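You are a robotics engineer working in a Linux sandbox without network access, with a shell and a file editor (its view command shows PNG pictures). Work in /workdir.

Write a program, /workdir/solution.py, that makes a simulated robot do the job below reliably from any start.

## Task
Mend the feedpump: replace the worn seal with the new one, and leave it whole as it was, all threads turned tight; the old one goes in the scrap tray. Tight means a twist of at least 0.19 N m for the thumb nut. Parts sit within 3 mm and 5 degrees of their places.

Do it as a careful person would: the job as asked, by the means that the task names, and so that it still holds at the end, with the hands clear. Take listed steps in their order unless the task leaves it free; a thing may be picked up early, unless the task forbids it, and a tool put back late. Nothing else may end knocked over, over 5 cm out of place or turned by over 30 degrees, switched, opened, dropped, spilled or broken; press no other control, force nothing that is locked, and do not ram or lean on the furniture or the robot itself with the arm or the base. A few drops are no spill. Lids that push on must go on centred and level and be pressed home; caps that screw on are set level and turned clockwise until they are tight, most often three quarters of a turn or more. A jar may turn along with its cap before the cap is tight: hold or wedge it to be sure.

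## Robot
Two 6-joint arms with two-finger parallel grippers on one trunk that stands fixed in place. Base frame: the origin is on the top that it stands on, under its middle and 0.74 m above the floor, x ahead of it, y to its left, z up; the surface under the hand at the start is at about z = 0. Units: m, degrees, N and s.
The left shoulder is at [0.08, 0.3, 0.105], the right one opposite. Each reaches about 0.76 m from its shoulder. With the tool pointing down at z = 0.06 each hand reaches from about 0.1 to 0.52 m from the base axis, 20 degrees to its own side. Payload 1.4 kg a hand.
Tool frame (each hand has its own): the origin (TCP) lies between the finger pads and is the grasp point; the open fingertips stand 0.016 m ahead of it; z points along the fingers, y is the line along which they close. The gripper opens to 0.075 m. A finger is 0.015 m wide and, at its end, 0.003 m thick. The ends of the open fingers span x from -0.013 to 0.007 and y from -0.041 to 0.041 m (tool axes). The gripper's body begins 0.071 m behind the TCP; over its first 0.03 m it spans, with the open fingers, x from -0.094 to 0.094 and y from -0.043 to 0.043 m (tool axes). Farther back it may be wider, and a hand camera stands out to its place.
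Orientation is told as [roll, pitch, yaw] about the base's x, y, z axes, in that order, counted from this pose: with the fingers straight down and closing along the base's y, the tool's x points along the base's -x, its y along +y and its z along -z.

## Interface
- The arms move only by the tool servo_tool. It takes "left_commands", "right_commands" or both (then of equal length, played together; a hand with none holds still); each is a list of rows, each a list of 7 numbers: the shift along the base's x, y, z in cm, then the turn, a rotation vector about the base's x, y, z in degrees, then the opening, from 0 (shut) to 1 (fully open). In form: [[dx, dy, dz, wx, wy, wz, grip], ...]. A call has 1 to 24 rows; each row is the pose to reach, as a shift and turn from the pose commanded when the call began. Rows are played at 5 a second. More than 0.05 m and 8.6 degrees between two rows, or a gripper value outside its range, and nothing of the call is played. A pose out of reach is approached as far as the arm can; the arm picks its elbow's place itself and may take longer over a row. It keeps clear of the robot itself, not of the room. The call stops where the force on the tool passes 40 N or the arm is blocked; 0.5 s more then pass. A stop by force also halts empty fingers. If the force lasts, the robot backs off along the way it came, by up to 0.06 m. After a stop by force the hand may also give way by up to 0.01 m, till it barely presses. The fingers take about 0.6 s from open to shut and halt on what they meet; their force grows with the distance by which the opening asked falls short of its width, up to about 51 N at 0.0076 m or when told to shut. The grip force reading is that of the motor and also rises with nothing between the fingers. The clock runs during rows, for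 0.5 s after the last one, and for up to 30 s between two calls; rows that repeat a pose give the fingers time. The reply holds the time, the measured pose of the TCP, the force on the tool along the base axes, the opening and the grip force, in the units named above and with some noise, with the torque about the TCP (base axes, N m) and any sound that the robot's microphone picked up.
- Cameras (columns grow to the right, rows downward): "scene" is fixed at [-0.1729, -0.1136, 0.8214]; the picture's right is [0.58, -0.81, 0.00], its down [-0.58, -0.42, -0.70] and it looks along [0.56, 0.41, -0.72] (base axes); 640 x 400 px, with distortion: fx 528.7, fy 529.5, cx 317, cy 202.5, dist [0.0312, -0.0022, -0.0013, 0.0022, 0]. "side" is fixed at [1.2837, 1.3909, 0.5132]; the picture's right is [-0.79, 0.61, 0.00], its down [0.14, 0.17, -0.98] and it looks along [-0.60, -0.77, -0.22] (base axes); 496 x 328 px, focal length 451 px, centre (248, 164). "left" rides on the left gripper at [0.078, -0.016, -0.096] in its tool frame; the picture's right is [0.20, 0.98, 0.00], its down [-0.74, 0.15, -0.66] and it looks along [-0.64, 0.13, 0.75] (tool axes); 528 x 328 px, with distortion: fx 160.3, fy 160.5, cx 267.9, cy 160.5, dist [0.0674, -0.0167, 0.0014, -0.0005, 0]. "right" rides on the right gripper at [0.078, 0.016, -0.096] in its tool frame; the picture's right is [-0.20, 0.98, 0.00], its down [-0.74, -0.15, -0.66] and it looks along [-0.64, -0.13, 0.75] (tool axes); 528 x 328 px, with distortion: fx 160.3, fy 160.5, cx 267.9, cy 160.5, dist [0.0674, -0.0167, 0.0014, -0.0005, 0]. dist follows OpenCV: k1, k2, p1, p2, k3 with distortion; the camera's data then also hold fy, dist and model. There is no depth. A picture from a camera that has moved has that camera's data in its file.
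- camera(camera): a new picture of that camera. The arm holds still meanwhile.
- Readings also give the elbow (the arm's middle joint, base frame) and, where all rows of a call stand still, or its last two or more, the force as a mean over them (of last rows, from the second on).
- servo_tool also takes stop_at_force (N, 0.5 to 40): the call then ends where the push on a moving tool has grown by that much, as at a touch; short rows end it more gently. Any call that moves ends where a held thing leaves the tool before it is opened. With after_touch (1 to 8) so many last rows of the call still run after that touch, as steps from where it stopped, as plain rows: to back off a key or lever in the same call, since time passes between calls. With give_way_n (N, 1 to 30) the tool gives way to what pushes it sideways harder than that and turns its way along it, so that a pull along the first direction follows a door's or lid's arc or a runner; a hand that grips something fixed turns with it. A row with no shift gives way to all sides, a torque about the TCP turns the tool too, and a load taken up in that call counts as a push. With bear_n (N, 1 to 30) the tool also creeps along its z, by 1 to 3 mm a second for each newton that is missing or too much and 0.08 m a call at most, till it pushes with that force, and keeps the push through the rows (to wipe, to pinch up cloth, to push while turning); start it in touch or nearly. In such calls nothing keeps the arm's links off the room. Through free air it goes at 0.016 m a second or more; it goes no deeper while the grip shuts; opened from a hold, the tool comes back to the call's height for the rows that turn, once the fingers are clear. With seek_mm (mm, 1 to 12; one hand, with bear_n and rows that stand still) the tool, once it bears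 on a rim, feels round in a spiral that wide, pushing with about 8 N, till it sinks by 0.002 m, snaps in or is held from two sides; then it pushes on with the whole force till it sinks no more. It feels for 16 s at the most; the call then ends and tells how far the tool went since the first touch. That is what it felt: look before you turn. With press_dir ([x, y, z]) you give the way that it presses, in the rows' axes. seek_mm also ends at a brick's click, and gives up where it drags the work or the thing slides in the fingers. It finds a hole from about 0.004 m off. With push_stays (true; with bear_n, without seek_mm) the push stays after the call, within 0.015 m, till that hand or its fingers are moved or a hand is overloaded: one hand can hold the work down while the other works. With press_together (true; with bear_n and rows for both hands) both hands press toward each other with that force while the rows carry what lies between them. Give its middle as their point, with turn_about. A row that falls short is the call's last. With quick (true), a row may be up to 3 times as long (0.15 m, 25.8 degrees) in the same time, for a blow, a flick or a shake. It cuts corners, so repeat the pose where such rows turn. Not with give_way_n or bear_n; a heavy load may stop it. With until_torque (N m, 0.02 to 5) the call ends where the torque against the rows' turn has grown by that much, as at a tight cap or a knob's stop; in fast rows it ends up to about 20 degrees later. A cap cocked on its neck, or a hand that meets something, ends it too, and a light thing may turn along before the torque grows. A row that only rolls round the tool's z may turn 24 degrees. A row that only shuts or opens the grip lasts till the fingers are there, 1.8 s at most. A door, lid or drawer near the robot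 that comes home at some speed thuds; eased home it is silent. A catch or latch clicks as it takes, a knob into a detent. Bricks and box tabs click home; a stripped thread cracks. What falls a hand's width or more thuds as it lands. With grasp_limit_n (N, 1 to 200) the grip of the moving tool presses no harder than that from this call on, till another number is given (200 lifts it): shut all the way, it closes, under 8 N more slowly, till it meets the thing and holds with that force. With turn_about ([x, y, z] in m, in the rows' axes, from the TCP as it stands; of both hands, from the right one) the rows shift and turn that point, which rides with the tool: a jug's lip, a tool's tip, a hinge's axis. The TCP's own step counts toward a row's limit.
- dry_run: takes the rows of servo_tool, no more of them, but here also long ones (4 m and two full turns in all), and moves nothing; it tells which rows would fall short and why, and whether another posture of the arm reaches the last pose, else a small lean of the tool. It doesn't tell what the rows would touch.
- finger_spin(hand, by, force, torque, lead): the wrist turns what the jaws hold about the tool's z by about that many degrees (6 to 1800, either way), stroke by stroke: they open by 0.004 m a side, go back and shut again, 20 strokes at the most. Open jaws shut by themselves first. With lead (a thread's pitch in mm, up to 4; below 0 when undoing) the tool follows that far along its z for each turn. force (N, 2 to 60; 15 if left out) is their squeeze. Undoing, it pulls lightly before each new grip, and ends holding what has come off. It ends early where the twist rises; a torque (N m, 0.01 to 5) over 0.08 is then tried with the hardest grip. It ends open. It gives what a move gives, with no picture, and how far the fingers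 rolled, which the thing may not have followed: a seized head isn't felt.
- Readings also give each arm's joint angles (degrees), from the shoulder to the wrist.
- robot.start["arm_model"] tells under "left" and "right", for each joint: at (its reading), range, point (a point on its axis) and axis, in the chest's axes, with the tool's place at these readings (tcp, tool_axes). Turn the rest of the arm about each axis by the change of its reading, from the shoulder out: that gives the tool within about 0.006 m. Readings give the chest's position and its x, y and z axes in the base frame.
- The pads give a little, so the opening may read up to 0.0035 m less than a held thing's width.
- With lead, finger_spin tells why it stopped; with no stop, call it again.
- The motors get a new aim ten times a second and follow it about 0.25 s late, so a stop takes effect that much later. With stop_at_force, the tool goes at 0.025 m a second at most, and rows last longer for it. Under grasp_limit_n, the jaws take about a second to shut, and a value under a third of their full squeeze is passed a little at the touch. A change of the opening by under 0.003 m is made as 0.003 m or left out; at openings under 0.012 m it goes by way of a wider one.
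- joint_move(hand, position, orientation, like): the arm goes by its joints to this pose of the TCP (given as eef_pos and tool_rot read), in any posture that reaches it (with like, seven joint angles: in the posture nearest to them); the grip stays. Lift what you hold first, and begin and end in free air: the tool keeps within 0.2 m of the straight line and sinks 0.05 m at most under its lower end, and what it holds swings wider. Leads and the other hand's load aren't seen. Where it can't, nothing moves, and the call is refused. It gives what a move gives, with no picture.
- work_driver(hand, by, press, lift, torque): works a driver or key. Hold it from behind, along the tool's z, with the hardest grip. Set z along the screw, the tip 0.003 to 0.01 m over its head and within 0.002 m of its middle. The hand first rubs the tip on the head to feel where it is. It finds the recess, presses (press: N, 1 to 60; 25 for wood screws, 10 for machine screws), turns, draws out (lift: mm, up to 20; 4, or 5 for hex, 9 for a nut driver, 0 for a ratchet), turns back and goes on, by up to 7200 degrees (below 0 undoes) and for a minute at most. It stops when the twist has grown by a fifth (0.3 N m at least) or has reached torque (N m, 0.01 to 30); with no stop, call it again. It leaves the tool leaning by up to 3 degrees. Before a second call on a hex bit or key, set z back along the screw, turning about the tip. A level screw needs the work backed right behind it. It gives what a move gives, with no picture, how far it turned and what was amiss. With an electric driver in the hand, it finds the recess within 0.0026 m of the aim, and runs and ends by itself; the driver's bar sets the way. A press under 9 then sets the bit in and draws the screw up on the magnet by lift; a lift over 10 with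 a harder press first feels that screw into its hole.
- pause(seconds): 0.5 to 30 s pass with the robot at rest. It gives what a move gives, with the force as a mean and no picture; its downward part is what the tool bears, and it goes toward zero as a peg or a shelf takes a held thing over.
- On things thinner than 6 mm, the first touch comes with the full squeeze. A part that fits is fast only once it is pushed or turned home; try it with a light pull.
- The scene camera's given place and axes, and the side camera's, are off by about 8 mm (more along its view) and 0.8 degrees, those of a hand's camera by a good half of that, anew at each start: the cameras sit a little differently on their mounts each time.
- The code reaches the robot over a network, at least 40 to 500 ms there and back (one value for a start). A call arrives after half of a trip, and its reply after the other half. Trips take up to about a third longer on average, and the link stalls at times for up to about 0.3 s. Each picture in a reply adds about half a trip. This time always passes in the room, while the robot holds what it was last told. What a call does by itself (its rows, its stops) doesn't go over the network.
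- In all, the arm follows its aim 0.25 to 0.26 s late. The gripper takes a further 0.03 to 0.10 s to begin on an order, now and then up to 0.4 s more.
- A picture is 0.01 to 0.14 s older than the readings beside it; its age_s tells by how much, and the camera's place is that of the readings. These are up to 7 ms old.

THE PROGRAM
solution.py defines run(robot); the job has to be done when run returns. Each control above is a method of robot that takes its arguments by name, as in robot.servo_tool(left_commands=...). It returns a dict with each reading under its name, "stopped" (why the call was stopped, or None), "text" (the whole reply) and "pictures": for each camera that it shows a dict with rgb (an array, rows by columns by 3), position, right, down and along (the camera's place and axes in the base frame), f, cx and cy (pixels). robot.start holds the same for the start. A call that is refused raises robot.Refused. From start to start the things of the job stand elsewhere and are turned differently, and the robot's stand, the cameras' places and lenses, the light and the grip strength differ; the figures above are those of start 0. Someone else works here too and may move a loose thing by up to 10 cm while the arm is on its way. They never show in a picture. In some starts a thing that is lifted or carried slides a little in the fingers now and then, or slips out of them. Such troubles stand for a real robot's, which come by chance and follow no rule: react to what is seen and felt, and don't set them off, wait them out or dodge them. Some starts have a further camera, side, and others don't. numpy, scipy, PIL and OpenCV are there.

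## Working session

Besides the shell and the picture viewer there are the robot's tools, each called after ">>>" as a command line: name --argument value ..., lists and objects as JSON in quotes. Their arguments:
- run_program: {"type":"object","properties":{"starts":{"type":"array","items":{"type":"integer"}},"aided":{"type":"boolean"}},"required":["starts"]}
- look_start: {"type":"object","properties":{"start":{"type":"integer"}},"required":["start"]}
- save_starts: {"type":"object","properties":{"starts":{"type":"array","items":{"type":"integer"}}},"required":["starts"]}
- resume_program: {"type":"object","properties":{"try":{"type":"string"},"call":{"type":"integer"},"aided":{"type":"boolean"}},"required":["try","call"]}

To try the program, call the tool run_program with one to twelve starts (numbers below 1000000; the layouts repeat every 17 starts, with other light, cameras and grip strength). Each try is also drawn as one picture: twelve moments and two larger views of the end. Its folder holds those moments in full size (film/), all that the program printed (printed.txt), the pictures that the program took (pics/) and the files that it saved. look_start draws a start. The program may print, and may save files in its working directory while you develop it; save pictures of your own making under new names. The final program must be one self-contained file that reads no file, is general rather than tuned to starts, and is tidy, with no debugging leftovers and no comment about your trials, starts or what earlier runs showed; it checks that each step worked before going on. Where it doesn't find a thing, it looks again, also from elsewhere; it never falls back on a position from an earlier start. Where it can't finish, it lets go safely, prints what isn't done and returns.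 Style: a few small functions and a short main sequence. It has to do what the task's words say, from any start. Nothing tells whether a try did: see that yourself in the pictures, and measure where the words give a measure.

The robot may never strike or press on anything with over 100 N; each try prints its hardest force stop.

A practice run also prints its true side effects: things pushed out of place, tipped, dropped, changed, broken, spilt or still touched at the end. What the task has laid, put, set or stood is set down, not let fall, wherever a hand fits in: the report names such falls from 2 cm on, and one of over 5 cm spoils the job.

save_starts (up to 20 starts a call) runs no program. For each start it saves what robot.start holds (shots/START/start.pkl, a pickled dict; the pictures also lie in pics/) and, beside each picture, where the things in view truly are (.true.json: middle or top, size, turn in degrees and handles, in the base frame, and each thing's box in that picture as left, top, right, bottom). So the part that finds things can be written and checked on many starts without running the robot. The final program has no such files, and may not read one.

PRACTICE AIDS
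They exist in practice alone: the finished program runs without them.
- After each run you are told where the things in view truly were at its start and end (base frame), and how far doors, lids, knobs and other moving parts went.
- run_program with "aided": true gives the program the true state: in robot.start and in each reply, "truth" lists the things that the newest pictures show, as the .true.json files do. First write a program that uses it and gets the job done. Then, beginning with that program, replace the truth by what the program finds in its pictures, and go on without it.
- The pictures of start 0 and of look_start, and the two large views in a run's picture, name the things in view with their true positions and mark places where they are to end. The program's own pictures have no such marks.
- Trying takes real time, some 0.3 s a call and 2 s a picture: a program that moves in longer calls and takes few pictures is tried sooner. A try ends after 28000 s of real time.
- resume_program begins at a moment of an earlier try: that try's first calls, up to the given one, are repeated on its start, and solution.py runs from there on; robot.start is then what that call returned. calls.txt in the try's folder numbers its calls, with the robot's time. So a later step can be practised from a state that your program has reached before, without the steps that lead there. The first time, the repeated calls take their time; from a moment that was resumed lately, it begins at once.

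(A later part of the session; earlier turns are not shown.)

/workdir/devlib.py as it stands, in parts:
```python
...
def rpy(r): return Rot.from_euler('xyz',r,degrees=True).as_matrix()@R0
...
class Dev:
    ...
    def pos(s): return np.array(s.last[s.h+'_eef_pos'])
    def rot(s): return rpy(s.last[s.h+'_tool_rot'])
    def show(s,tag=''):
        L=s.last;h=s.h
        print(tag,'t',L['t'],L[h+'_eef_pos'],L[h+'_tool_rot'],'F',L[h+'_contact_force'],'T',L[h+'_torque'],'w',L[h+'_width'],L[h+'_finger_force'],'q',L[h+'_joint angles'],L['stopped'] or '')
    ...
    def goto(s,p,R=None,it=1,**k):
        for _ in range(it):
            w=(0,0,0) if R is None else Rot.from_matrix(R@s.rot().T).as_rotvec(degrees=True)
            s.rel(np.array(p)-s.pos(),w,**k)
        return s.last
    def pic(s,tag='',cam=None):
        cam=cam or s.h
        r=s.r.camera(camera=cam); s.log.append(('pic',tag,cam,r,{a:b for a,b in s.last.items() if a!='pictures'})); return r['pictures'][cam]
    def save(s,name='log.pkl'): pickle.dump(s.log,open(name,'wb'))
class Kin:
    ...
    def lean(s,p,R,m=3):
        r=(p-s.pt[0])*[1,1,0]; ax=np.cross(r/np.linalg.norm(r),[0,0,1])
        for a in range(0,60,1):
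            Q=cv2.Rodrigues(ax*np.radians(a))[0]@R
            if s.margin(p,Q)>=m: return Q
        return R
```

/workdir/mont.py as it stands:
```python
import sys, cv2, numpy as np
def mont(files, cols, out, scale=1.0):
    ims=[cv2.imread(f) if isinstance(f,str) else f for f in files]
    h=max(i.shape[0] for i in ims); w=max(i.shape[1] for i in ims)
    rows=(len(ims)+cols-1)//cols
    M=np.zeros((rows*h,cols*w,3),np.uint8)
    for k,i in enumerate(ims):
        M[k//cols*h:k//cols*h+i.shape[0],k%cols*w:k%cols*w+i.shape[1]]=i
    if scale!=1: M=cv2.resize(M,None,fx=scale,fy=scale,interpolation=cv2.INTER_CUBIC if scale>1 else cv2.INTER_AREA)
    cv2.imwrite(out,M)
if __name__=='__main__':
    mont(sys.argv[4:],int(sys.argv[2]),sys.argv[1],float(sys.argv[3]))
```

View /workdir/tmp/a.png

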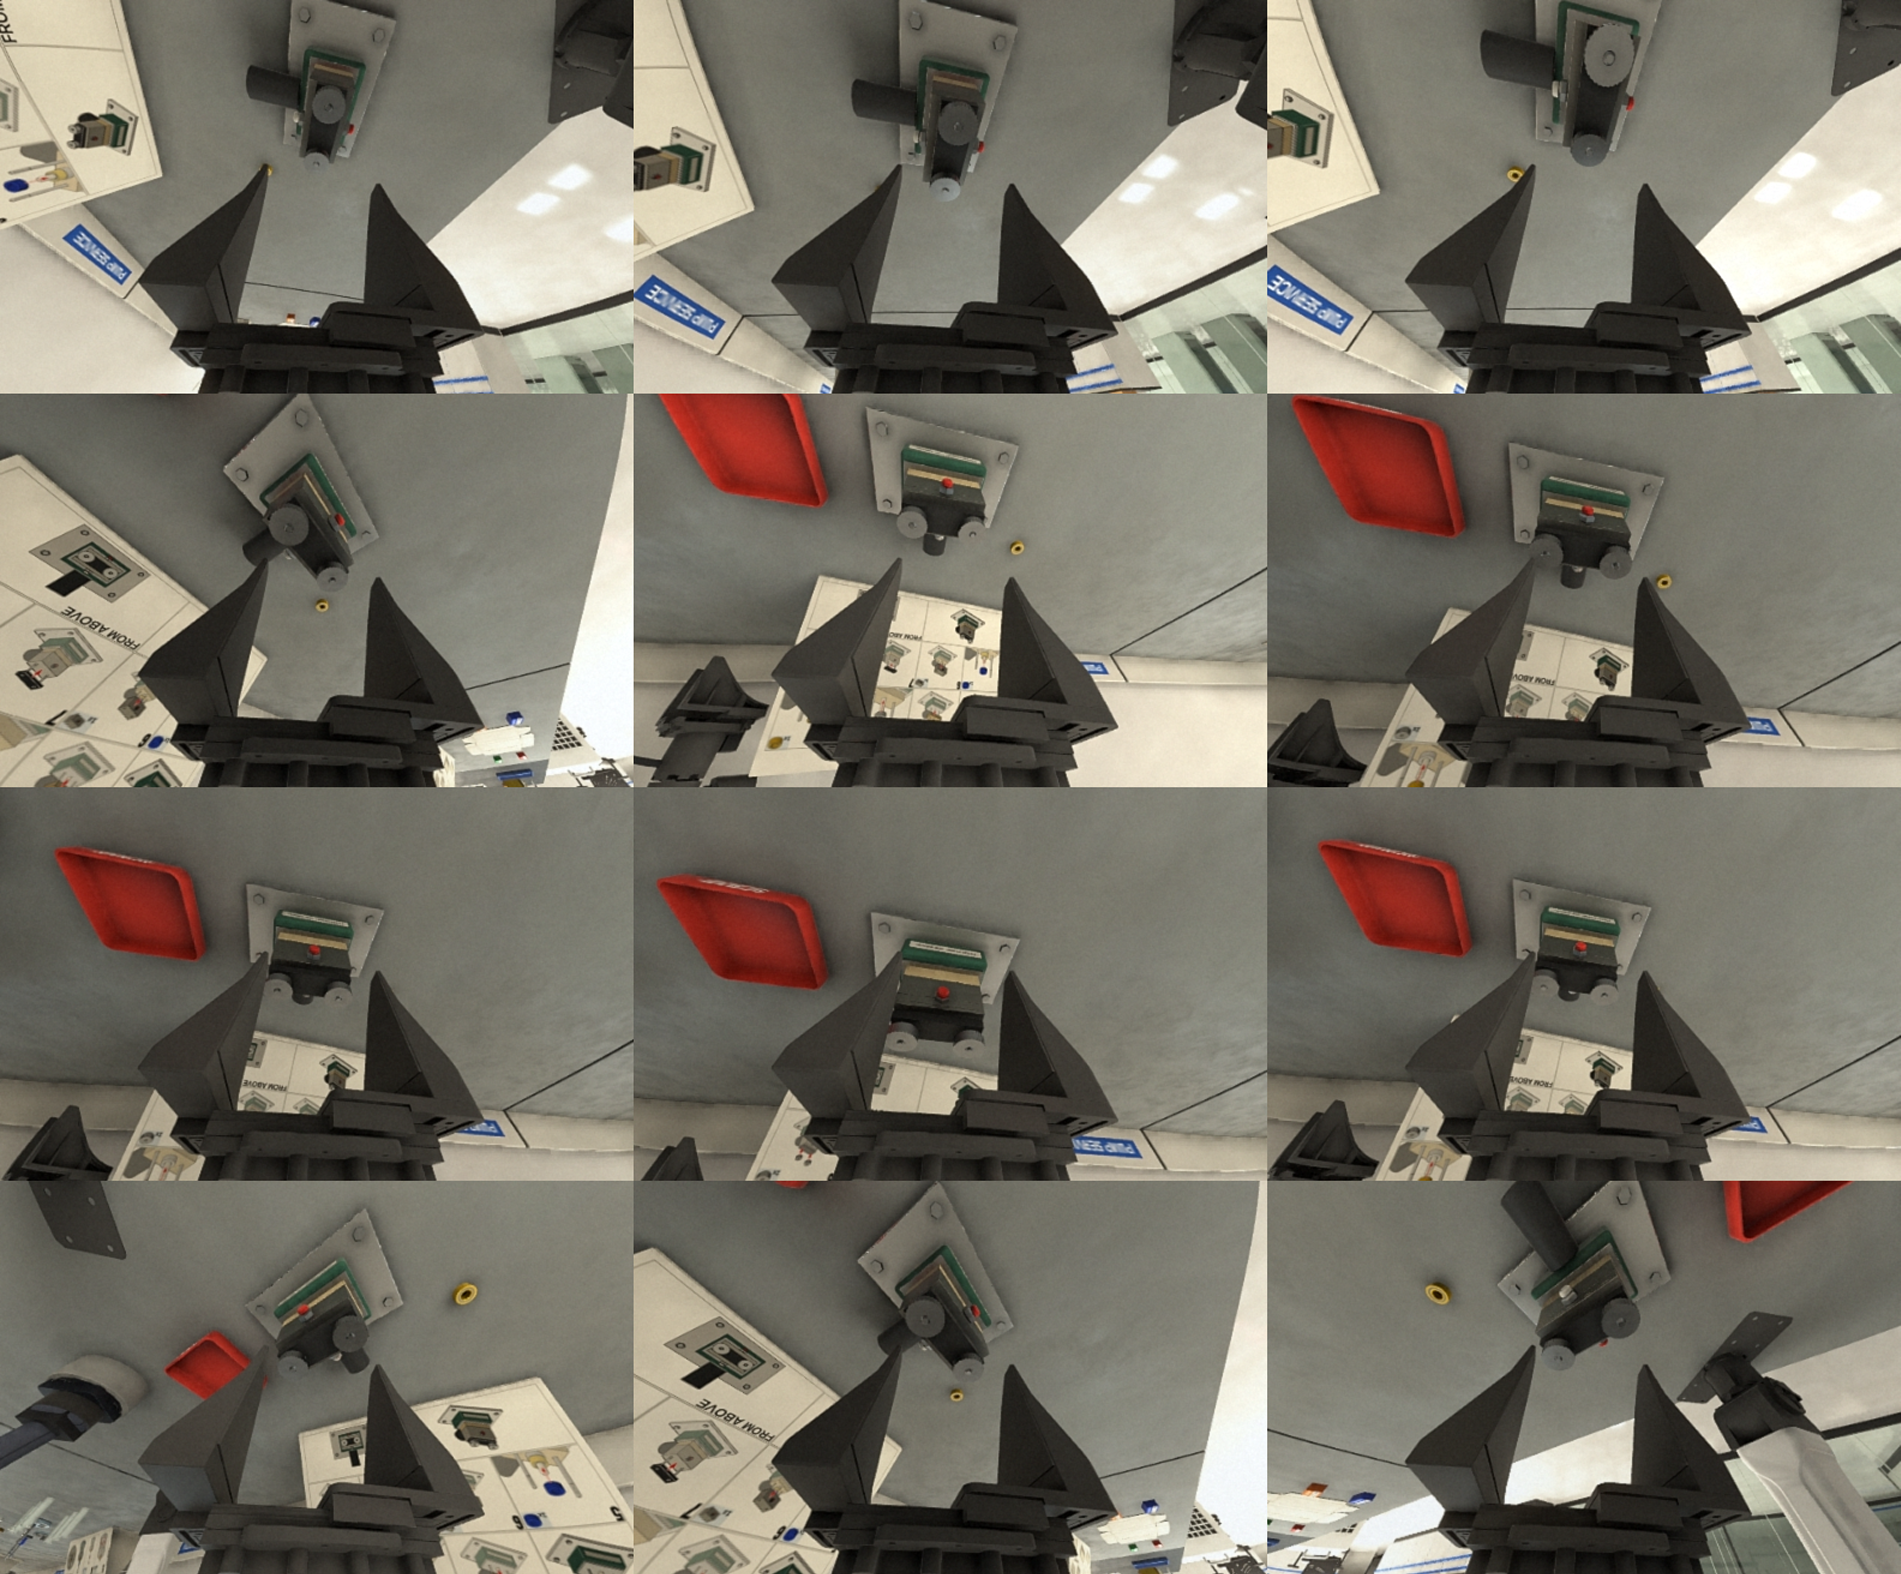

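View /workdir/tmp/b.png

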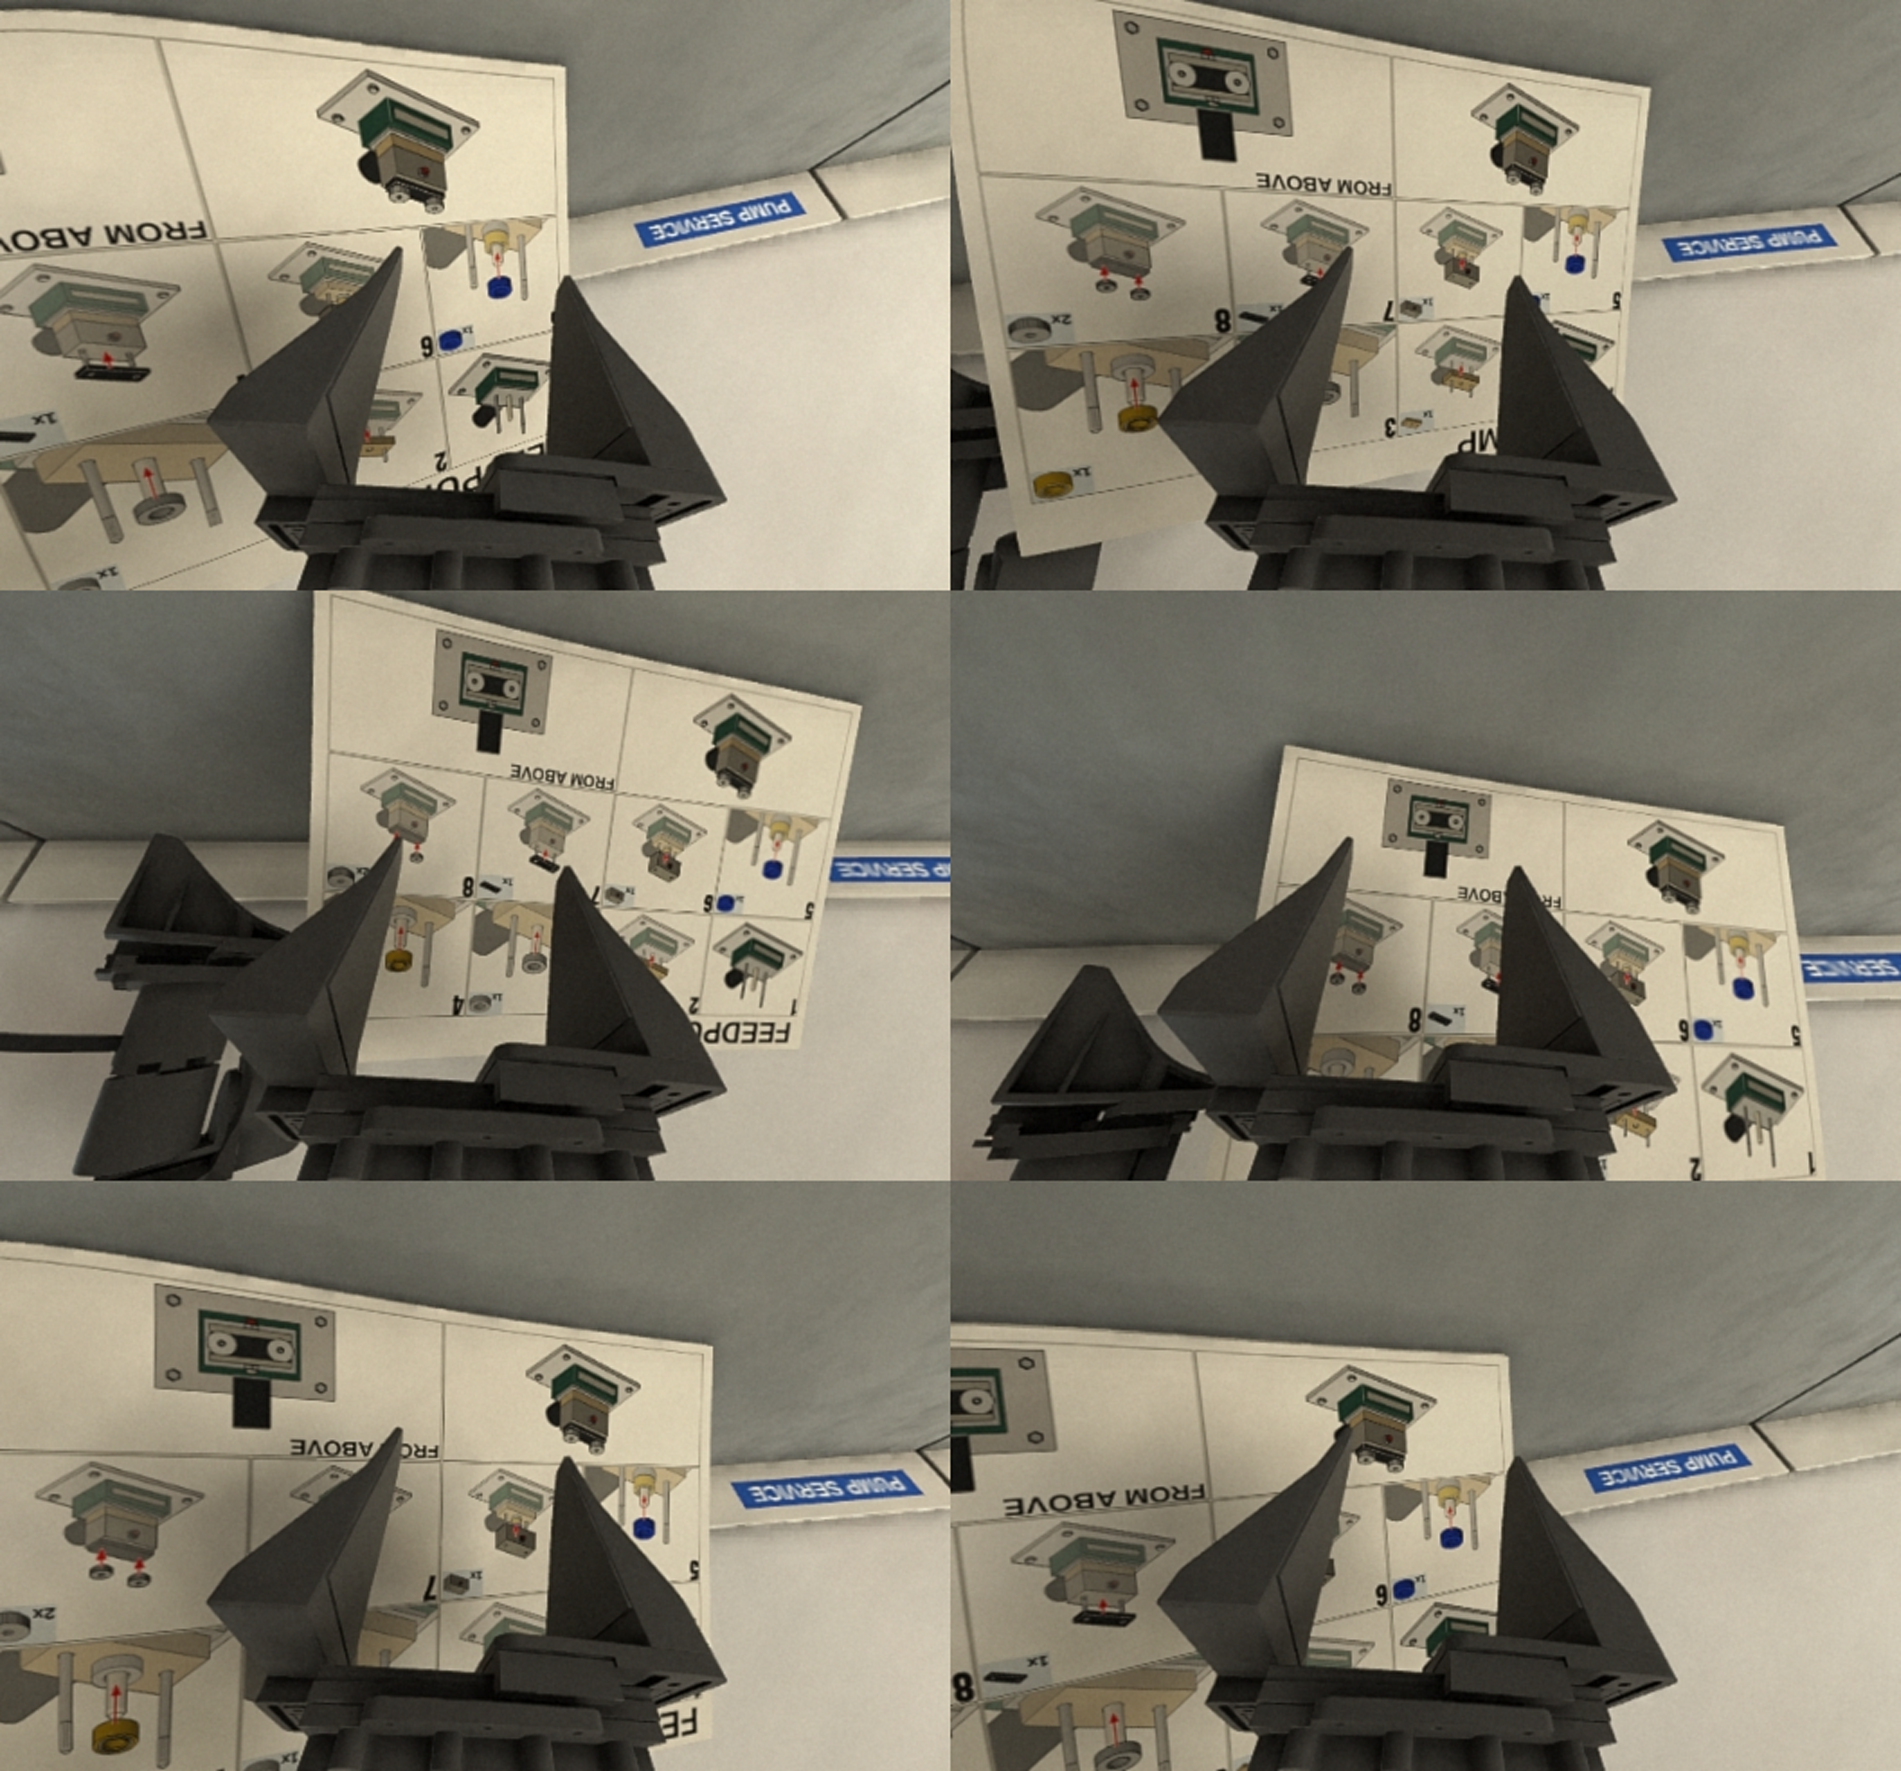

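```bash
cd /workdir; python3 - <<'EOF'
import cv2,numpy as np
from mont import mont
def crop(f,cx,cy,w=150,h=150,s=6):
    a=cv2.imread(f); a=a[max(0,cy-h//2):max(0,cy-h//2)+h,cx-w//2:cx+w//2]
    a=(255*(a/255.)**0.7).astype(np.uint8)
    return cv2.resize(a,None,fx=s,fy=s,interpolation=cv2.INTER_CUBIC)
D='runs/003_start9/pics/'
mont([crop(D+'029_left.png',260,155),crop(D+'043_left.png',265,80),crop(D+'008_left.png',255,90),crop(D+'036_left.png',270,95)],2,'tmp/a.png',0.85)
EOF
```

```text
(no output)
```

View /workdir/tmp/a.png

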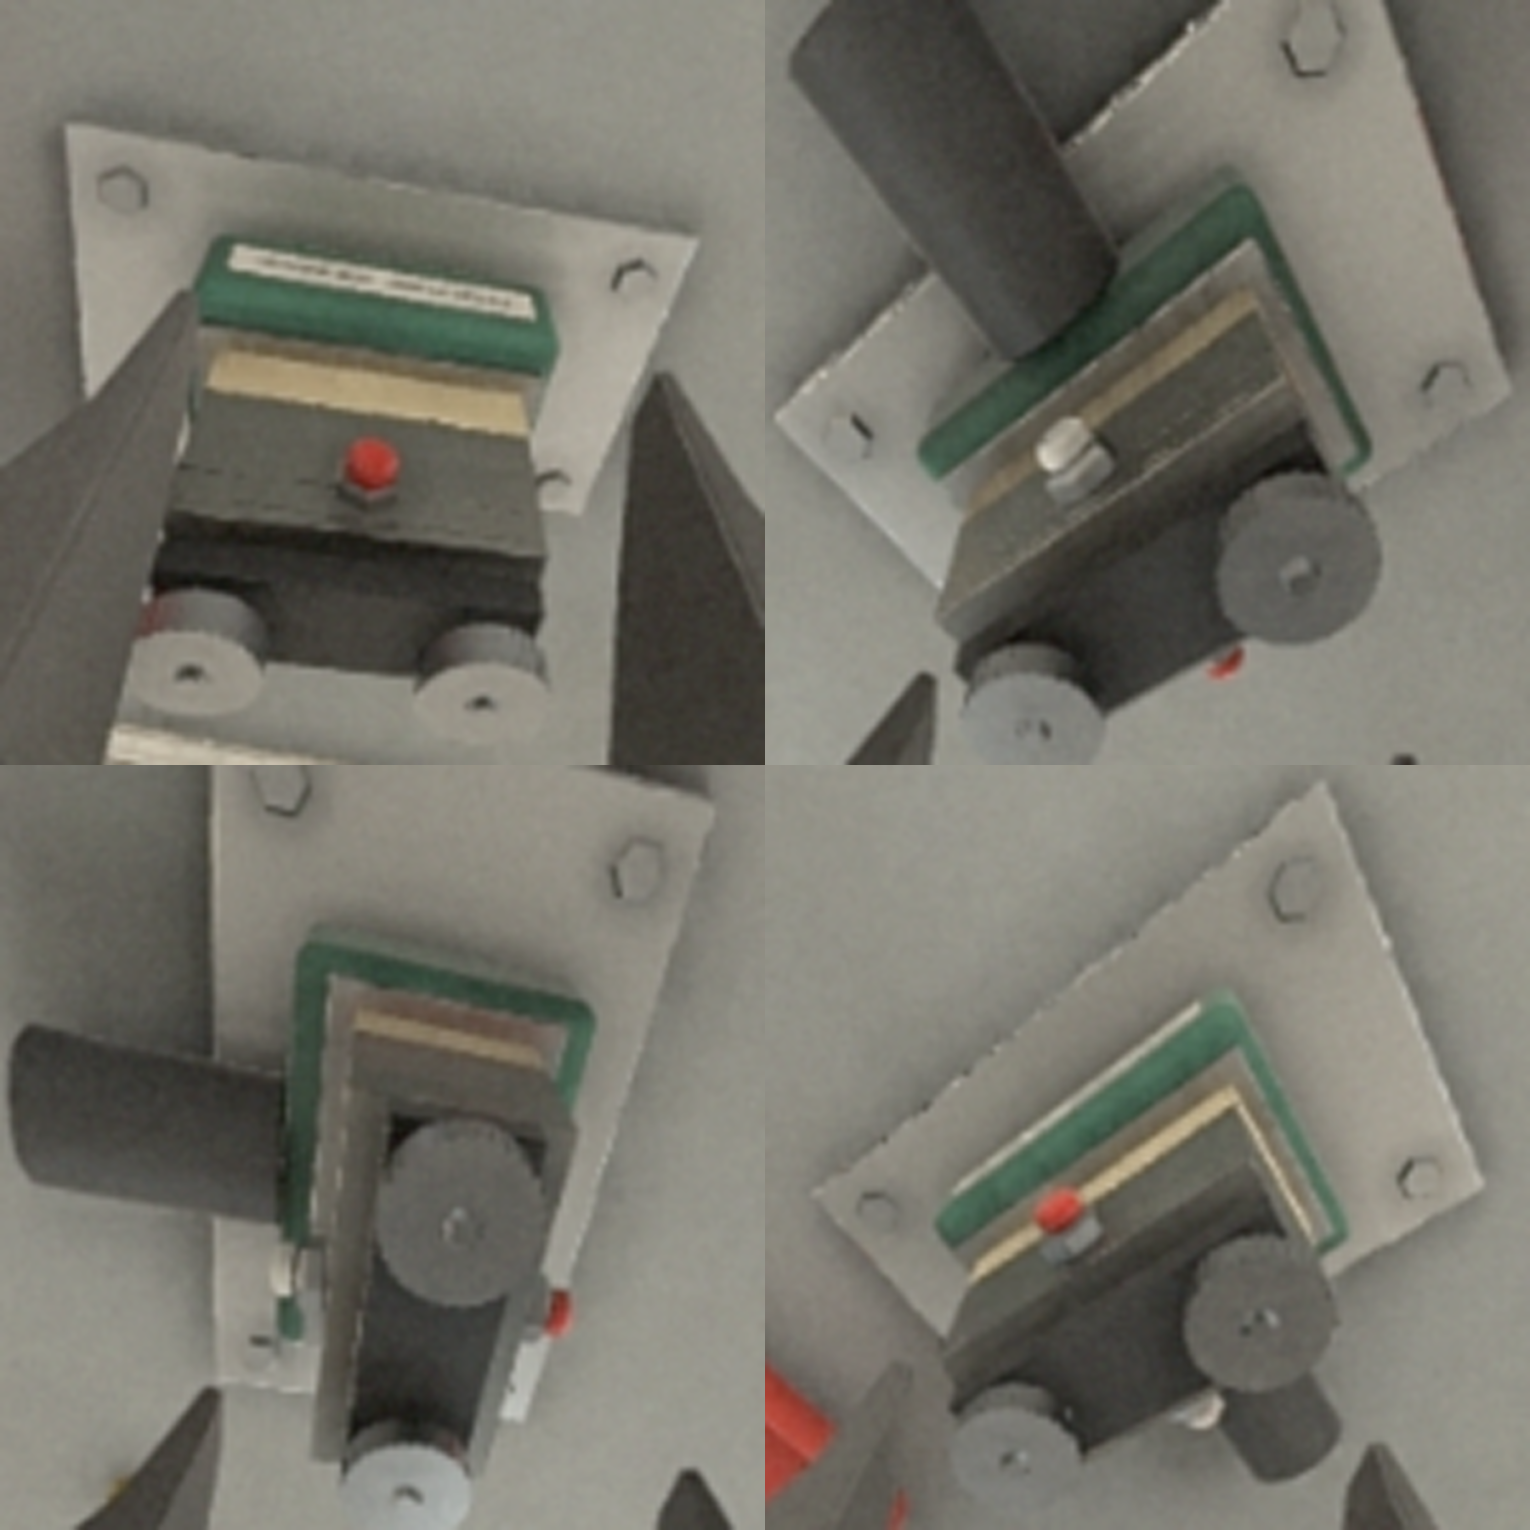

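```bash
cd /workdir; cat > ba0.py <<'EOF'
from devlib import *
from scipy.optimize import least_squares
import json
D='runs/003_start9/pics/'
def cam(n): return json.load(open(D+n+'_left.json'))
obs={'029':((185,80),(0,0),{'P+-':(68,125),'P--':(698,240),'P-+':(578,515),'N+':(192,674),'N-':(482,703),'Wb+-':(218,350),'Wb--':(521,393),'Wt+-':(207,387),'Wt--':(529,437),'R':(371,465),'H--':(546,556),'B+-':(122,188),'B--':(634,280),'B-+':(552,488)}),
'043':((190,5),(765,0),{'P-+':(778,417),'P+-':(1510,385),'N+':(1299,575),'N-':(1032,728),'G++':(1240,175),'G-+':(912,455),'G+-':(1376,455),'D++':(1252,240),'Wt++':(1258,305),'H++':(1287,378),'H-+':(937,620),'B++':(1312,40),'B+-':(1446,385),'B-+':(846,436),'M':(1060,447)}),
'008':((180,15),(0,765),{'P+-':(713,803),'P-+':(218,1380),'P--':(525,1420),'N+':(459,1225),'N-':(407,1497),'D++':(329,975),'D+-':(570,1025),'G++':(303,922),'G+-':(600,1003),'R':(568,1310),'M':(275,1268)}),
'036':((195,20),(765,765),{'P--':(1324,780),'P+-':(810,1192),'P-+':(1484,1190),'N-':(1260,1322),'N+':(1015,1460),'Wt--':(1237,1100),'D--':(1238,1050),'G-+':(1352,1238),'G+-':(932,1225),'R':(1058,1208)})}
x0=dict(Px=75,Py=55,Pz=6,Gx=48,Gy=32,Gz=40,Dx=43,Dy=25,Bx=60,By=40,Bz=9,Ry=-31,Rz=85,My=31,Mz=85,Nz=125)
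def pt(k,d):
    sg=[1 if c=='+' else -1 for c in k if c in '+-']; n=k.rstrip('+-')
    if n=='N': p=[28*sg[0],0,d['Nz']]
    elif n in 'RM': p=[0,d[n+'y'],d[n+'z']]
    elif n in('Wb','Wt','H'): p=[39*sg[0],20*sg[1],{'Wb':46,'Wt':62,'H':102}[n]]
    else: p=[d[n+'x']*sg[0],d[n+'y']*sg[1],d.get(n+'z',46)]
    return Rot.from_euler('z',-135,degrees=True).apply(np.array(p)/1000)+[0.3217,0.2017,0]
def res(x):
    d=dict(zip(x0,x)); r=[]
    for i,(n,(o,m,P)) in enumerate(obs.items()):
        c=cam(n); e=x[len(x0)+6*i:][:6]; R=Rot.from_rotvec(e[3:],degrees=True).as_matrix()@np.array([c['right'],c['down'],c['along']]).T; t=np.array(c['position'])+e[:3]/1000
        K=np.array([[c['f'],0,c['cx']],[0,c['fy'],c['cy']],[0,0,1]])
        X=np.array([(pt(k,d)-t)@R for k in P]); uv=cv2.projectPoints(X,np.zeros(3),np.zeros(3),K,np.array(c['dist'],float))[0][:,0]
        r.append((uv-((np.array(list(P.values()))-m+.5)/5.1+o-.5)).ravel())
    return np.concatenate(r)
s=least_squares(res,np.r_[list(x0.values()),np.zeros(24)])
print(dict(zip(x0,s.x.round(1).tolist()))); print(s.x[len(x0):].reshape(-1,6).round(2)); print(np.std(s.fun))
EOF
python3 ba0.py
```

```text
{'Px': 84.6, 'Py': 54.0, 'Pz': 6.2, 'Gx': 47.8, 'Gy': 33.2, 'Gz': 36.2, 'Dx': 43.4, 'Dy': 25.8, 'Bx': 70.5, 'By': 40.6, 'Bz': 10.2, 'Ry': -29.8, 'Rz': 92.1, 'My': 30.0, 'Mz': 93.2, 'Nz': 124.2}
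[[  2.89   2.46   1.78   2.46   2.39  -0.89]
 [  3.23  -5.39 -11.02   2.51   2.49  -1.15]
 [  3.06   0.05  -5.97   1.75   2.38  -0.41]
 [  4.9    1.79   0.73   3.39   1.96   0.  ]]
0.46324454892797096
```

```bash
cd /workdir; cat > exp.py <<'EOF'
def run(robot):
    tr={t['name']:t for t in robot.start['truth']}
    P=np.array(tr['wash block']['centre']); P[2]=0; Y=tr['wash block']['yaw']+180
    d=Dev(robot,'left' if P[1]>0 else 'right')
    d.log.append(('start','',d.h,{k:v for k,v in robot.start.items() if k!='pictures'},{}))
    p=d.pos()+[0,0,0.05]; d.goto(p,d.k.lean(p,d.rot()))
    sg=1 if d.h=='left' else -1
    Y=Y if sg>0 else Y-180
    for yaw,off,z,g in [(Y-90*sg,0,0.2,1),(Y-90*sg,0,0.16,1),(Y-90*sg,0.03,0.155,0.6),(Y-45*sg,0,0.16,0.35),(Y,0,0.2,0.2),(Y,0,0.155,0),(Y,-0.028,0.155,1),(Y,0.028,0.155,1),(Y,0.02,0.155,1),(Y,0.028,0.155,1),(Y-45*sg,0.0,0.155,1),(Y-90*sg,0.0,0.155,1),(Y-90*sg,0.07,0.155,1),(Y-90*sg,0.07,0.11,1),(Y-90*sg,0.09,0.06,1),(Y-90*sg,0.09,0.155,1)]:
        R=rpy([0,0,yaw]); p=P+[0,0,z]+R[:,0]*off
        d.goto(p,d.k.lean(p,R),g=g,hold=3); d.show(str((yaw,off,z)))
        d.pic(str((yaw,off,z)))
    d.save()
EOF
cat devlib.py exp.py > solution.py
```

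```text
(no output)
```

>>> run_program --starts '[0,1,15]' --aided true

```text
start 0: the program ran to its end; ended at 42 s after 33 calls; force stops 0; side effects: none; picture: runs/004_start0/film.png
truly, at the start (base frame, m): wash block middle [0.392, 0.272, 0.054], turned -135.0 degrees; new seal middle [0.455, 0.177, 0.005], turned 20.0 degrees; pump head middle [0.392, 0.272, 0.082], turned -135.0 degrees; clamp bar middle [0.392, 0.272, 0.107], turned -135.0 degrees; thumb nut middle [0.412, 0.292, 0.117], turned -135.0 degrees; thumb nut middle [0.373, 0.252, 0.117], turned -135.0 degrees; pmp scrap top [0.251, 0.131, 0.004], turned -135.0 degrees; scrap tray middle [0.251, 0.131, 0.013], turned -135.0 degrees; leaflet middle [0.572, -0.001, 0.133], turned -152.0 degrees
truly, at the end (base frame, m): wash block middle [0.392, 0.272, 0.054], turned -135.0 degrees; new seal middle [0.455, 0.177, 0.005], turned 20.0 degrees; pump head middle [0.392, 0.272, 0.082], turned -135.0 degrees; clamp bar middle [0.392, 0.272, 0.106], turned -135.0 degrees; thumb nut middle [0.412, 0.292, 0.117], turned -135.0 degrees; thumb nut middle [0.373, 0.252, 0.117], turned -135.0 degrees; pmp scrap top [0.251, 0.131, 0.004], turned -135.0 degrees; scrap tray middle [0.251, 0.131, 0.013], turned -135.0 degrees; leaflet middle [0.572, -0.001, 0.133], turned -152.0 degrees
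1 [0.3905, 0.2736, 0.1668] [2.5, -3.3, -45.0] F [0.4, 0.8, 0.2] T [-0.06, 0.01, 0.05] w 0.075 0.1 q [9.1, 18.1, 0.0, 73.5, 84.3, 90.1, -35.8] 
(-45.0, 0.03, 0.155) t 8.4 [0.3757, 0.2896, 0.1495] [0.0, 0.4, -45.2] F [2.9, -0.4, 1.2] T [-0.03, -0.01, 0.04] w 0.0451 0.0 q [6.9, 17.7, 0.0, 78.6, 84.1, 90.2, -38.3] 
(0.0, 0, 0.16) t 11.5 [0.3822, 0.2758, 0.1619] [-0.1, -3.3, -1.2] F [-2.4, 0.1, -1.2] T [-0.01, 0.0, -0.04] w 0.026 0.0 q [3.9, 18.9, 0.0, 73.5, 84.3, 90.1, 2.7] 
(45.0, 0, 0.2) t 14.6 [0.3986, 0.2716, 0.1939] [-7.1, -6.2, 45.3] F [0.3, -0.6, -0.8] T [0.04, -0.01, -0.04] w 0.0151 0.0 q [-0.8, 15.3, 0.0, 70.9, 84.4, 89.3, 44.2] 
(45.0, 0, 0.155) t 16.9 [0.3931, 0.2716, 0.1671] [-2.6, -2.1, 45.4] F [-0.1, 0.0, 1.1] T [-0.01, -0.06, -0.03] w 0.0 39.5 q [-0.6, 18.4, 0.0, 73.2, 85.0, 89.7, 44.8] 
(45.0, -0.028, 0.155) t 19.2 [0.4063, 0.2893, 0.1513] [-0.9, -0.7, 45.9] F [-3.4, -1.1, -1.8] T [-0.02, -0.01, 0.02] w 0.075 0.1 q [-3.3, 23.4, 0.0, 70.2, 85.4, 89.8, 42.6] 
(45.0, 0.028, 0.155) t 21.5 [0.3772, 0.2555, 0.1533] [-0.2, -0.1, 44.5] F [2.1, 0.1, 1.3] T [-0.04, 0.06, -0.03] w 0.075 0.1 q [2.2, 17.3, 0.0, 78.1, 84.4, 89.9, 46.7] 
(45.0, 0.02, 0.155) t 23.6 [0.375, 0.2569, 0.1532] [-0.2, -0.2, 44.7] F [2.4, -0.6, 1.5] T [0.02, 0.03, -0.02] w 0.075 0.1 q [2.0, 16.6, 0.0, 79.0, 84.1, 90.0, 46.7] 
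(45.0, 0.028, 0.155) t 25.7 [0.3744, 0.2539, 0.1542] [-0.3, -0.3, 45.3] F [2.4, 1.0, 1.3] T [0.0, 0.03, -0.01] w 0.075 0.1 q [2.5, 16.3, 0.0, 79.2, 84.1, 90.0, 47.8] 
(0.0, 0.0, 0.155) t 28.8 [0.3868, 0.2751, 0.1592] [-0.2, -3.4, 0.9] F [-3.2, -0.1, -1.1] T [-0.01, 0.02, 0.07] w 0.075 0.1 q [3.7, 19.9, 0.0, 72.7, 84.0, 90.0, 4.6] 
(-45.0, 0.0, 0.155) t 31.9 [0.3968, 0.2691, 0.156] [1.6, -2.2, -45.3] F [2.9, 0.9, 1.5] T [-0.05, -0.02, 0.01] w 0.075 0.0 q [9.6, 20.7, 0.0, 72.5, 84.0, 90.0, -35.7] 
(-45.0, 0.07, 0.155) t 34.4 [0.3451, 0.3196, 0.1504] [-0.5, 0.8, -45.1] F [2.6, -0.6, 1.8] T [-0.01, -0.02, 0.02] w 0.075 0.1 q [2.2, 10.7, 0.0, 87.2, 83.0, 90.2, -42.9] 
(-45.0, 0.07, 0.11) t 36.7 [0.3379, 0.3223, 0.11] [-0.5, 0.7, -45.3] F [2.8, -1.2, 0.6] T [-0.02, 0.03, 0.03] w 0.075 0.1 q [1.8, 8.9, 0.0, 98.5, 73.4, 90.1, -43.5] 
(-45.0, 0.09, 0.06) t 39.0 [0.333, 0.3359, 0.0664] [0.7, -0.7, -45.0] F [3.3, -0.4, 4.4] T [-0.05, -0.26, -0.05] w 0.075 0.0 q [-0.9, 7.6, 0.0, 109.8, 61.7, 90.0, -45.9] 
(-45.0, 0.09, 0.155) t 41.5 [0.3231, 0.3375, 0.143] [-0.4, 0.4, -45.0] F [-0.1, -0.5, -2.2] T [0.0, -0.08, -0.01] w 0.075 0.0 q [-1.2, 5.5, 0.0, 94.9, 80.3, 90.0, -46.2]

start 1: the program ran to its end; ended at 34 s after 33 calls; force stops 0; side effects: none; picture: runs/004_start1/film.png
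truly, at the start (base frame, m): wash block middle [0.322, 0.202, 0.054], turned -135.0 degrees; new seal middle [0.398, 0.379, 0.005], turned -47.0 degrees; pump head middle [0.322, 0.202, 0.082], turned -135.0 degrees; clamp bar middle [0.322, 0.202, 0.107], turned -135.0 degrees; thumb nut middle [0.342, 0.221, 0.117], turned -135.0 degrees; thumb nut middle [0.302, 0.182, 0.117], turned -135.0 degrees; pmp scrap top [0.18, 0.06, 0.004], turned -135.0 degrees; scrap tray middle [0.18, 0.06, 0.013], turned -135.0 degrees; leaflet middle [0.526, -0.042, 0.133], turned -144.0 degrees
truly, at the end (base frame, m): wash block middle [0.322, 0.202, 0.054], turned -135.0 degrees; new seal middle [0.398, 0.379, 0.005], turned -47.0 degrees; pump head middle [0.322, 0.202, 0.082], turned -135.0 degrees; clamp bar middle [0.322, 0.202, 0.107], turned -135.0 degrees; thumb nut middle [0.342, 0.221, 0.117], turned -135.0 degrees; thumb nut middle [0.302, 0.182, 0.117], turned -135.0 degrees; pmp scrap top [0.18, 0.06, 0.004], turned -135.0 degrees; scrap tray middle [0.18, 0.06, 0.013], turned -135.0 degrees; leaflet middle [0.526, -0.042, 0.133], turned -144.0 degrees
174, 0.2034, 0.1658] [0.3, -0.4, -45.2] F [0.1, 0.1, 0.1] T [-0.02, 0.04, -0.01] w 0.0749 0.0 q [24.0, 9.7, 0.0, 84.6, 85.1, 90.1, -21.2] 
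(-45.0, 0.03, 0.155) t 6.9 [0.3022, 0.2216, 0.1497] [-0.4, 1.2, -45.5] F [2.4, -1.5, 1.3] T [0.01, 0.02, 0.03] w 0.0451 0.1 q [22.0, 6.1, 0.0, 92.7, 82.4, 90.1, -23.5] 
(0.0, 0, 0.16) t 9.5 [0.3217, 0.2024, 0.1623] [0.0, -1.3, -0.6] F [-2.3, 0.3, -2.0] T [-0.05, -0.03, -0.01] w 0.0259 0.0 q [18.0, 10.2, 0.0, 84.8, 83.8, 90.4, 17.3] 
(45.0, 0, 0.2) t 12.1 [0.3262, 0.2026, 0.1987] [-6.8, -3.0, 45.2] F [0.7, -0.7, 1.9] T [0.02, -0.05, -0.04] w 0.015 0.0 q [12.0, 2.5, 0.0, 85.1, 85.1, 88.9, 57.0] 
(45.0, 0, 0.155) t 13.9 [0.3164, 0.2031, 0.1619] [-0.6, 0.3, 45.6] F [-0.3, 0.3, 1.9] T [-0.03, 0.04, -0.04] w 0.0 43.3 q [12.5, 5.1, 0.0, 91.0, 83.6, 89.5, 58.1] 
(45.0, -0.028, 0.155) t 15.7 [0.339, 0.2196, 0.1512] [0.5, 0.7, 45.3] F [-2.6, 0.3, -0.5] T [-0.02, 0.05, 0.04] w 0.0745 0.1 q [8.9, 10.1, 0.0, 87.7, 83.0, 89.7, 54.1] 
(45.0, 0.028, 0.155) t 17.5 [0.3068, 0.1845, 0.1532] [0.4, 0.2, 44.6] F [2.8, -0.3, 1.6] T [-0.06, 0.07, 0.02] w 0.0745 0.1 q [16.9, 4.6, 0.0, 93.4, 82.4, 90.0, 61.5] 
(45.0, 0.02, 0.155) t 19.1 [0.3075, 0.1864, 0.1541] [0.2, -0.2, 44.9] F [2.3, 0.2, 1.2] T [-0.05, 0.06, -0.02] w 0.0745 0.0 q [16.7, 4.4, 0.0, 93.4, 82.3, 90.3, 61.6] 
(45.0, 0.028, 0.155) t 20.6 [0.3023, 0.1843, 0.1554] [0.0, -0.3, 45.2] F [1.7, 0.8, 0.7] T [0.0, -0.03, -0.04] w 0.0745 0.1 q [17.3, 3.2, 0.0, 94.3, 82.3, 90.2, 62.4] 
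(0.0, 0.0, 0.155) t 23.2 [0.3218, 0.2029, 0.155] [-0.4, -0.7, 0.5] F [-1.5, 1.0, -1.4] T [0.0, -0.02, 0.01] w 0.0745 0.1 q [17.5, 10.3, 0.0, 86.4, 82.6, 89.9, 18.0] 
(-45.0, 0.0, 0.155) t 25.9 [0.3242, 0.201, 0.1558] [0.0, -0.3, -44.8] F [-0.8, 0.3, -0.1] T [-0.06, -0.02, 0.02] w 0.0745 0.0 q [23.7, 11.2, 0.0, 85.2, 83.3, 89.9, -21.1] 
(-45.0, 0.07, 0.155) t 27.8 [0.2715, 0.2492, 0.1543] [-0.5, 1.0, -45.4] F [2.3, -2.2, 0.9] T [0.02, 0.03, -0.02] w 0.0745 0.1 q [18.7, -2.2, 0.0, 100.3, 83.1, 90.0, -26.7] 
(-45.0, 0.07, 0.11) t 29.6 [0.2717, 0.2503, 0.1112] [-0.2, 0.4, -45.3] F [1.5, -1.4, 0.5] T [0.0, 0.07, 0.0] w 0.0745 0.1 q [18.5, -3.1, 0.0, 110.8, 72.7, 90.0, -26.8] 
(-45.0, 0.09, 0.06) t 31.4 [0.265, 0.2644, 0.0689] [1.6, -2.7, -45.2] F [0.2, -0.8, 6.7] T [-0.11, -0.57, -0.06] w 0.0745 0.1 q [15.8, -7.3, 0.0, 123.9, 60.3, 90.1, -29.4] 
(-45.0, 0.09, 0.155) t 33.4 [0.253, 0.2691, 0.1435] [-0.6, 1.4, -45.0] F [-1.1, 0.3, -1.4] T [0.0, -0.05, 0.03] w 0.0745 0.0 q [15.5, -7.1, 0.0, 107.3, 81.4, 90.1, -29.4]

start 15: the program ran to its end; ended at 30 s after 33 calls; force stops 0; side effects: none; picture: runs/004_start15/film.png
truly, at the start (base frame, m): wash block middle [0.235, -0.08, 0.054], turned -90.0 degrees; new seal middle [0.222, 0.154, 0.005], turned -41.0 degrees; pump head middle [0.235, -0.08, 0.082], turned -90.0 degrees; clamp bar middle [0.235, -0.08, 0.107], turned -90.0 degrees; thumb nut middle [0.235, -0.052, 0.117], turned -90.0 degrees; thumb nut middle [0.235, -0.108, 0.117], turned -90.0 degrees; pmp scrap top [0.235, -0.28, 0.004], turned -90.0 degrees; scrap tray middle [0.235, -0.28, 0.013], turned -90.0 degrees; leaflet middle [0.564, -0.105, 0.133], turned -80.0 degrees
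truly, at the end (base frame, m): wash block middle [0.235, -0.08, 0.054], turned -90.0 degrees; new seal middle [0.222, 0.154, 0.005], turned -41.0 degrees; pump head middle [0.235, -0.08, 0.082], turned -90.0 degrees; clamp bar middle [0.235, -0.08, 0.106], turned -90.0 degrees; thumb nut middle [0.235, -0.052, 0.117], turned -90.0 degrees; thumb nut middle [0.235, -0.108, 0.117], turned -90.0 degrees; pmp scrap top [0.235, -0.28, 0.004], turned -90.0 degrees; scrap tray middle [0.235, -0.28, 0.013], turned -90.0 degrees; leaflet middle [0.564, -0.105, 0.133], turned -80.0 degrees
6.0 [0.2351, -0.0794, 0.1697] [1.1, -1.2, -0.1] F [0.2, -0.6, -0.3] T [0.03, 0.05, -0.01] w 0.075 0.1 q [45.3, 7.7, 0.0, 85.9, 84.7, 90.1, 45.3] 
(0.0, 0.03, 0.155) t 7.8 [0.2056, -0.0815, 0.152] [-1.3, 0.8, 0.0] F [1.8, 1.2, 1.0] T [-0.03, 0.01, 0.0] w 0.0451 0.0 q [49.2, 5.4, 0.0, 93.0, 83.1, 90.2, 49.2] 
(-45.0, 0, 0.16) t 10.4 [0.234, -0.0778, 0.1581] [0.0, -0.3, -44.4] F [1.0, 1.2, 0.1] T [-0.01, 0.0, -0.02] w 0.026 0.0 q [43.1, 2.2, 0.0, 94.7, 83.0, 90.3, 87.5] 
(-90.0, 0, 0.2) t 12.1 [0.2353, -0.0798, 0.1745] [-0.2, -0.4, -68.5] F [-0.1, -0.6, -0.6] T [0.04, -0.02, 0.04] w 0.015 0.1 q [43.3, -0.9, 0.0, 94.2, 87.1, 90.3, 111.8] 
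(-90.0, 0, 0.155) t 13.3 [0.2378, -0.0797, 0.1756] [0.3, -0.2, -73.9] F [1.1, 1.5, 2.2] T [0.0, 0.0, 0.09] w 0.0 43.8 q [43.3, -1.8, 0.0, 94.8, 86.8, 90.3, 117.2] 
(-90.0, -0.028, 0.155) t 14.4 [0.2367, -0.0826, 0.1733] [-0.1, -0.3, -74.6] F [-0.2, 0.2, 0.7] T [0.03, 0.01, 0.03] w 0.075 0.0 q [43.0, -2.3, 0.0, 95.7, 86.7, 90.2, 117.6] 
(-90.0, 0.028, 0.155) t 15.4 [0.2373, -0.0832, 0.1729] [-0.1, -0.2, -74.7] F [1.2, 1.5, 1.6] T [-0.03, 0.06, 0.03] w 0.075 0.1 q [42.8, -2.3, 0.0, 95.9, 86.5, 90.2, 117.6] 
(-90.0, 0.02, 0.155) t 16.5 [0.238, -0.0838, 0.1729] [-0.1, -0.2, -74.9] F [-0.3, 1.5, 1.3] T [-0.01, 0.01, 0.0] w 0.075 0.1 q [42.6, -2.3, 0.0, 95.9, 86.6, 90.2, 117.6] 
(-90.0, 0.028, 0.155) t 17.5 [0.239, -0.0842, 0.1725] [0.0, -0.2, -75.1] F [0.6, 2.2, 0.6] T [-0.04, 0.02, -0.03] w 0.075 0.0 q [42.4, -2.3, 0.0, 96.0, 86.4, 90.2, 117.6] 
(-45.0, 0.0, 0.155) t 19.7 [0.2346, -0.0828, 0.1582] [0.6, 0.1, -45.9] F [-1.3, 0.3, 0.2] T [-0.05, 0.03, -0.01] w 0.075 0.1 q [42.1, 0.8, 0.0, 96.3, 82.3, 89.9, 88.0] 
(0.0, 0.0, 0.155) t 22.4 [0.2368, -0.0792, 0.1518] [-0.2, 0.4, -0.1] F [-1.1, -1.1, -1.9] T [0.03, 0.0, -0.05] w 0.075 0.0 q [44.9, 9.4, 0.0, 88.3, 82.6, 89.8, 45.0] 
(0.0, 0.07, 0.155) t 24.3 [0.1667, -0.0758, 0.1552] [-0.2, 0.5, 0.8] F [1.3, 1.3, 1.1] T [-0.01, -0.05, 0.05] w 0.075 0.1 q [56.0, 0.4, 0.0, 97.5, 82.6, 89.7, 55.2] 
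(0.0, 0.07, 0.11) t 26.2 [0.1618, -0.0808, 0.1105] [-0.2, 0.3, -0.1] F [1.5, 1.9, 0.8] T [-0.04, 0.05, 0.0] w 0.075 0.0 q [56.3, -1.5, 0.0, 109.5, 72.4, 89.9, 56.4] 
(0.0, 0.09, 0.06) t 28.1 [0.1466, -0.0817, 0.0632] [-0.3, -0.2, -0.1] F [3.1, 1.6, 2.5] T [0.04, -0.03, -0.02] w 0.075 0.0 q [59.4, -1.9, 0.0, 120.6, 61.4, 90.4, 59.5] 
(0.0, 0.09, 0.155) t 30.3 [0.1453, -0.08, 0.1465] [0.2, -0.4, 0.2] F [0.6, -0.3, -1.3] T [0.03, -0.06, 0.0] w 0.075 0.1 q [59.7, -3.8, 0.0, 103.3, 80.1, 90.3, 59.5]
```

```bash
cd /workdir; python3 - <<'EOF'
import cv2,numpy as np,pickle
from mont import mont
L=pickle.load(open('runs/004_start1/log.pkl','rb'))
P=[(l[3]['pictures']['left'],l[4]) for l in L if l[0]=='pic']
ims=[]
for i in (11,2,3,5):
    a=P[i][0]['rgb'][100:270,130:400,::-1]; a=(255*(a/255.)**0.6).astype(np.uint8)
    ims.append(cv2.resize(a,None,fx=3,fy=3,interpolation=cv2.INTER_CUBIC))
mont(ims,2,'tmp/a.png')
EOF
```

```text
(no output)
```

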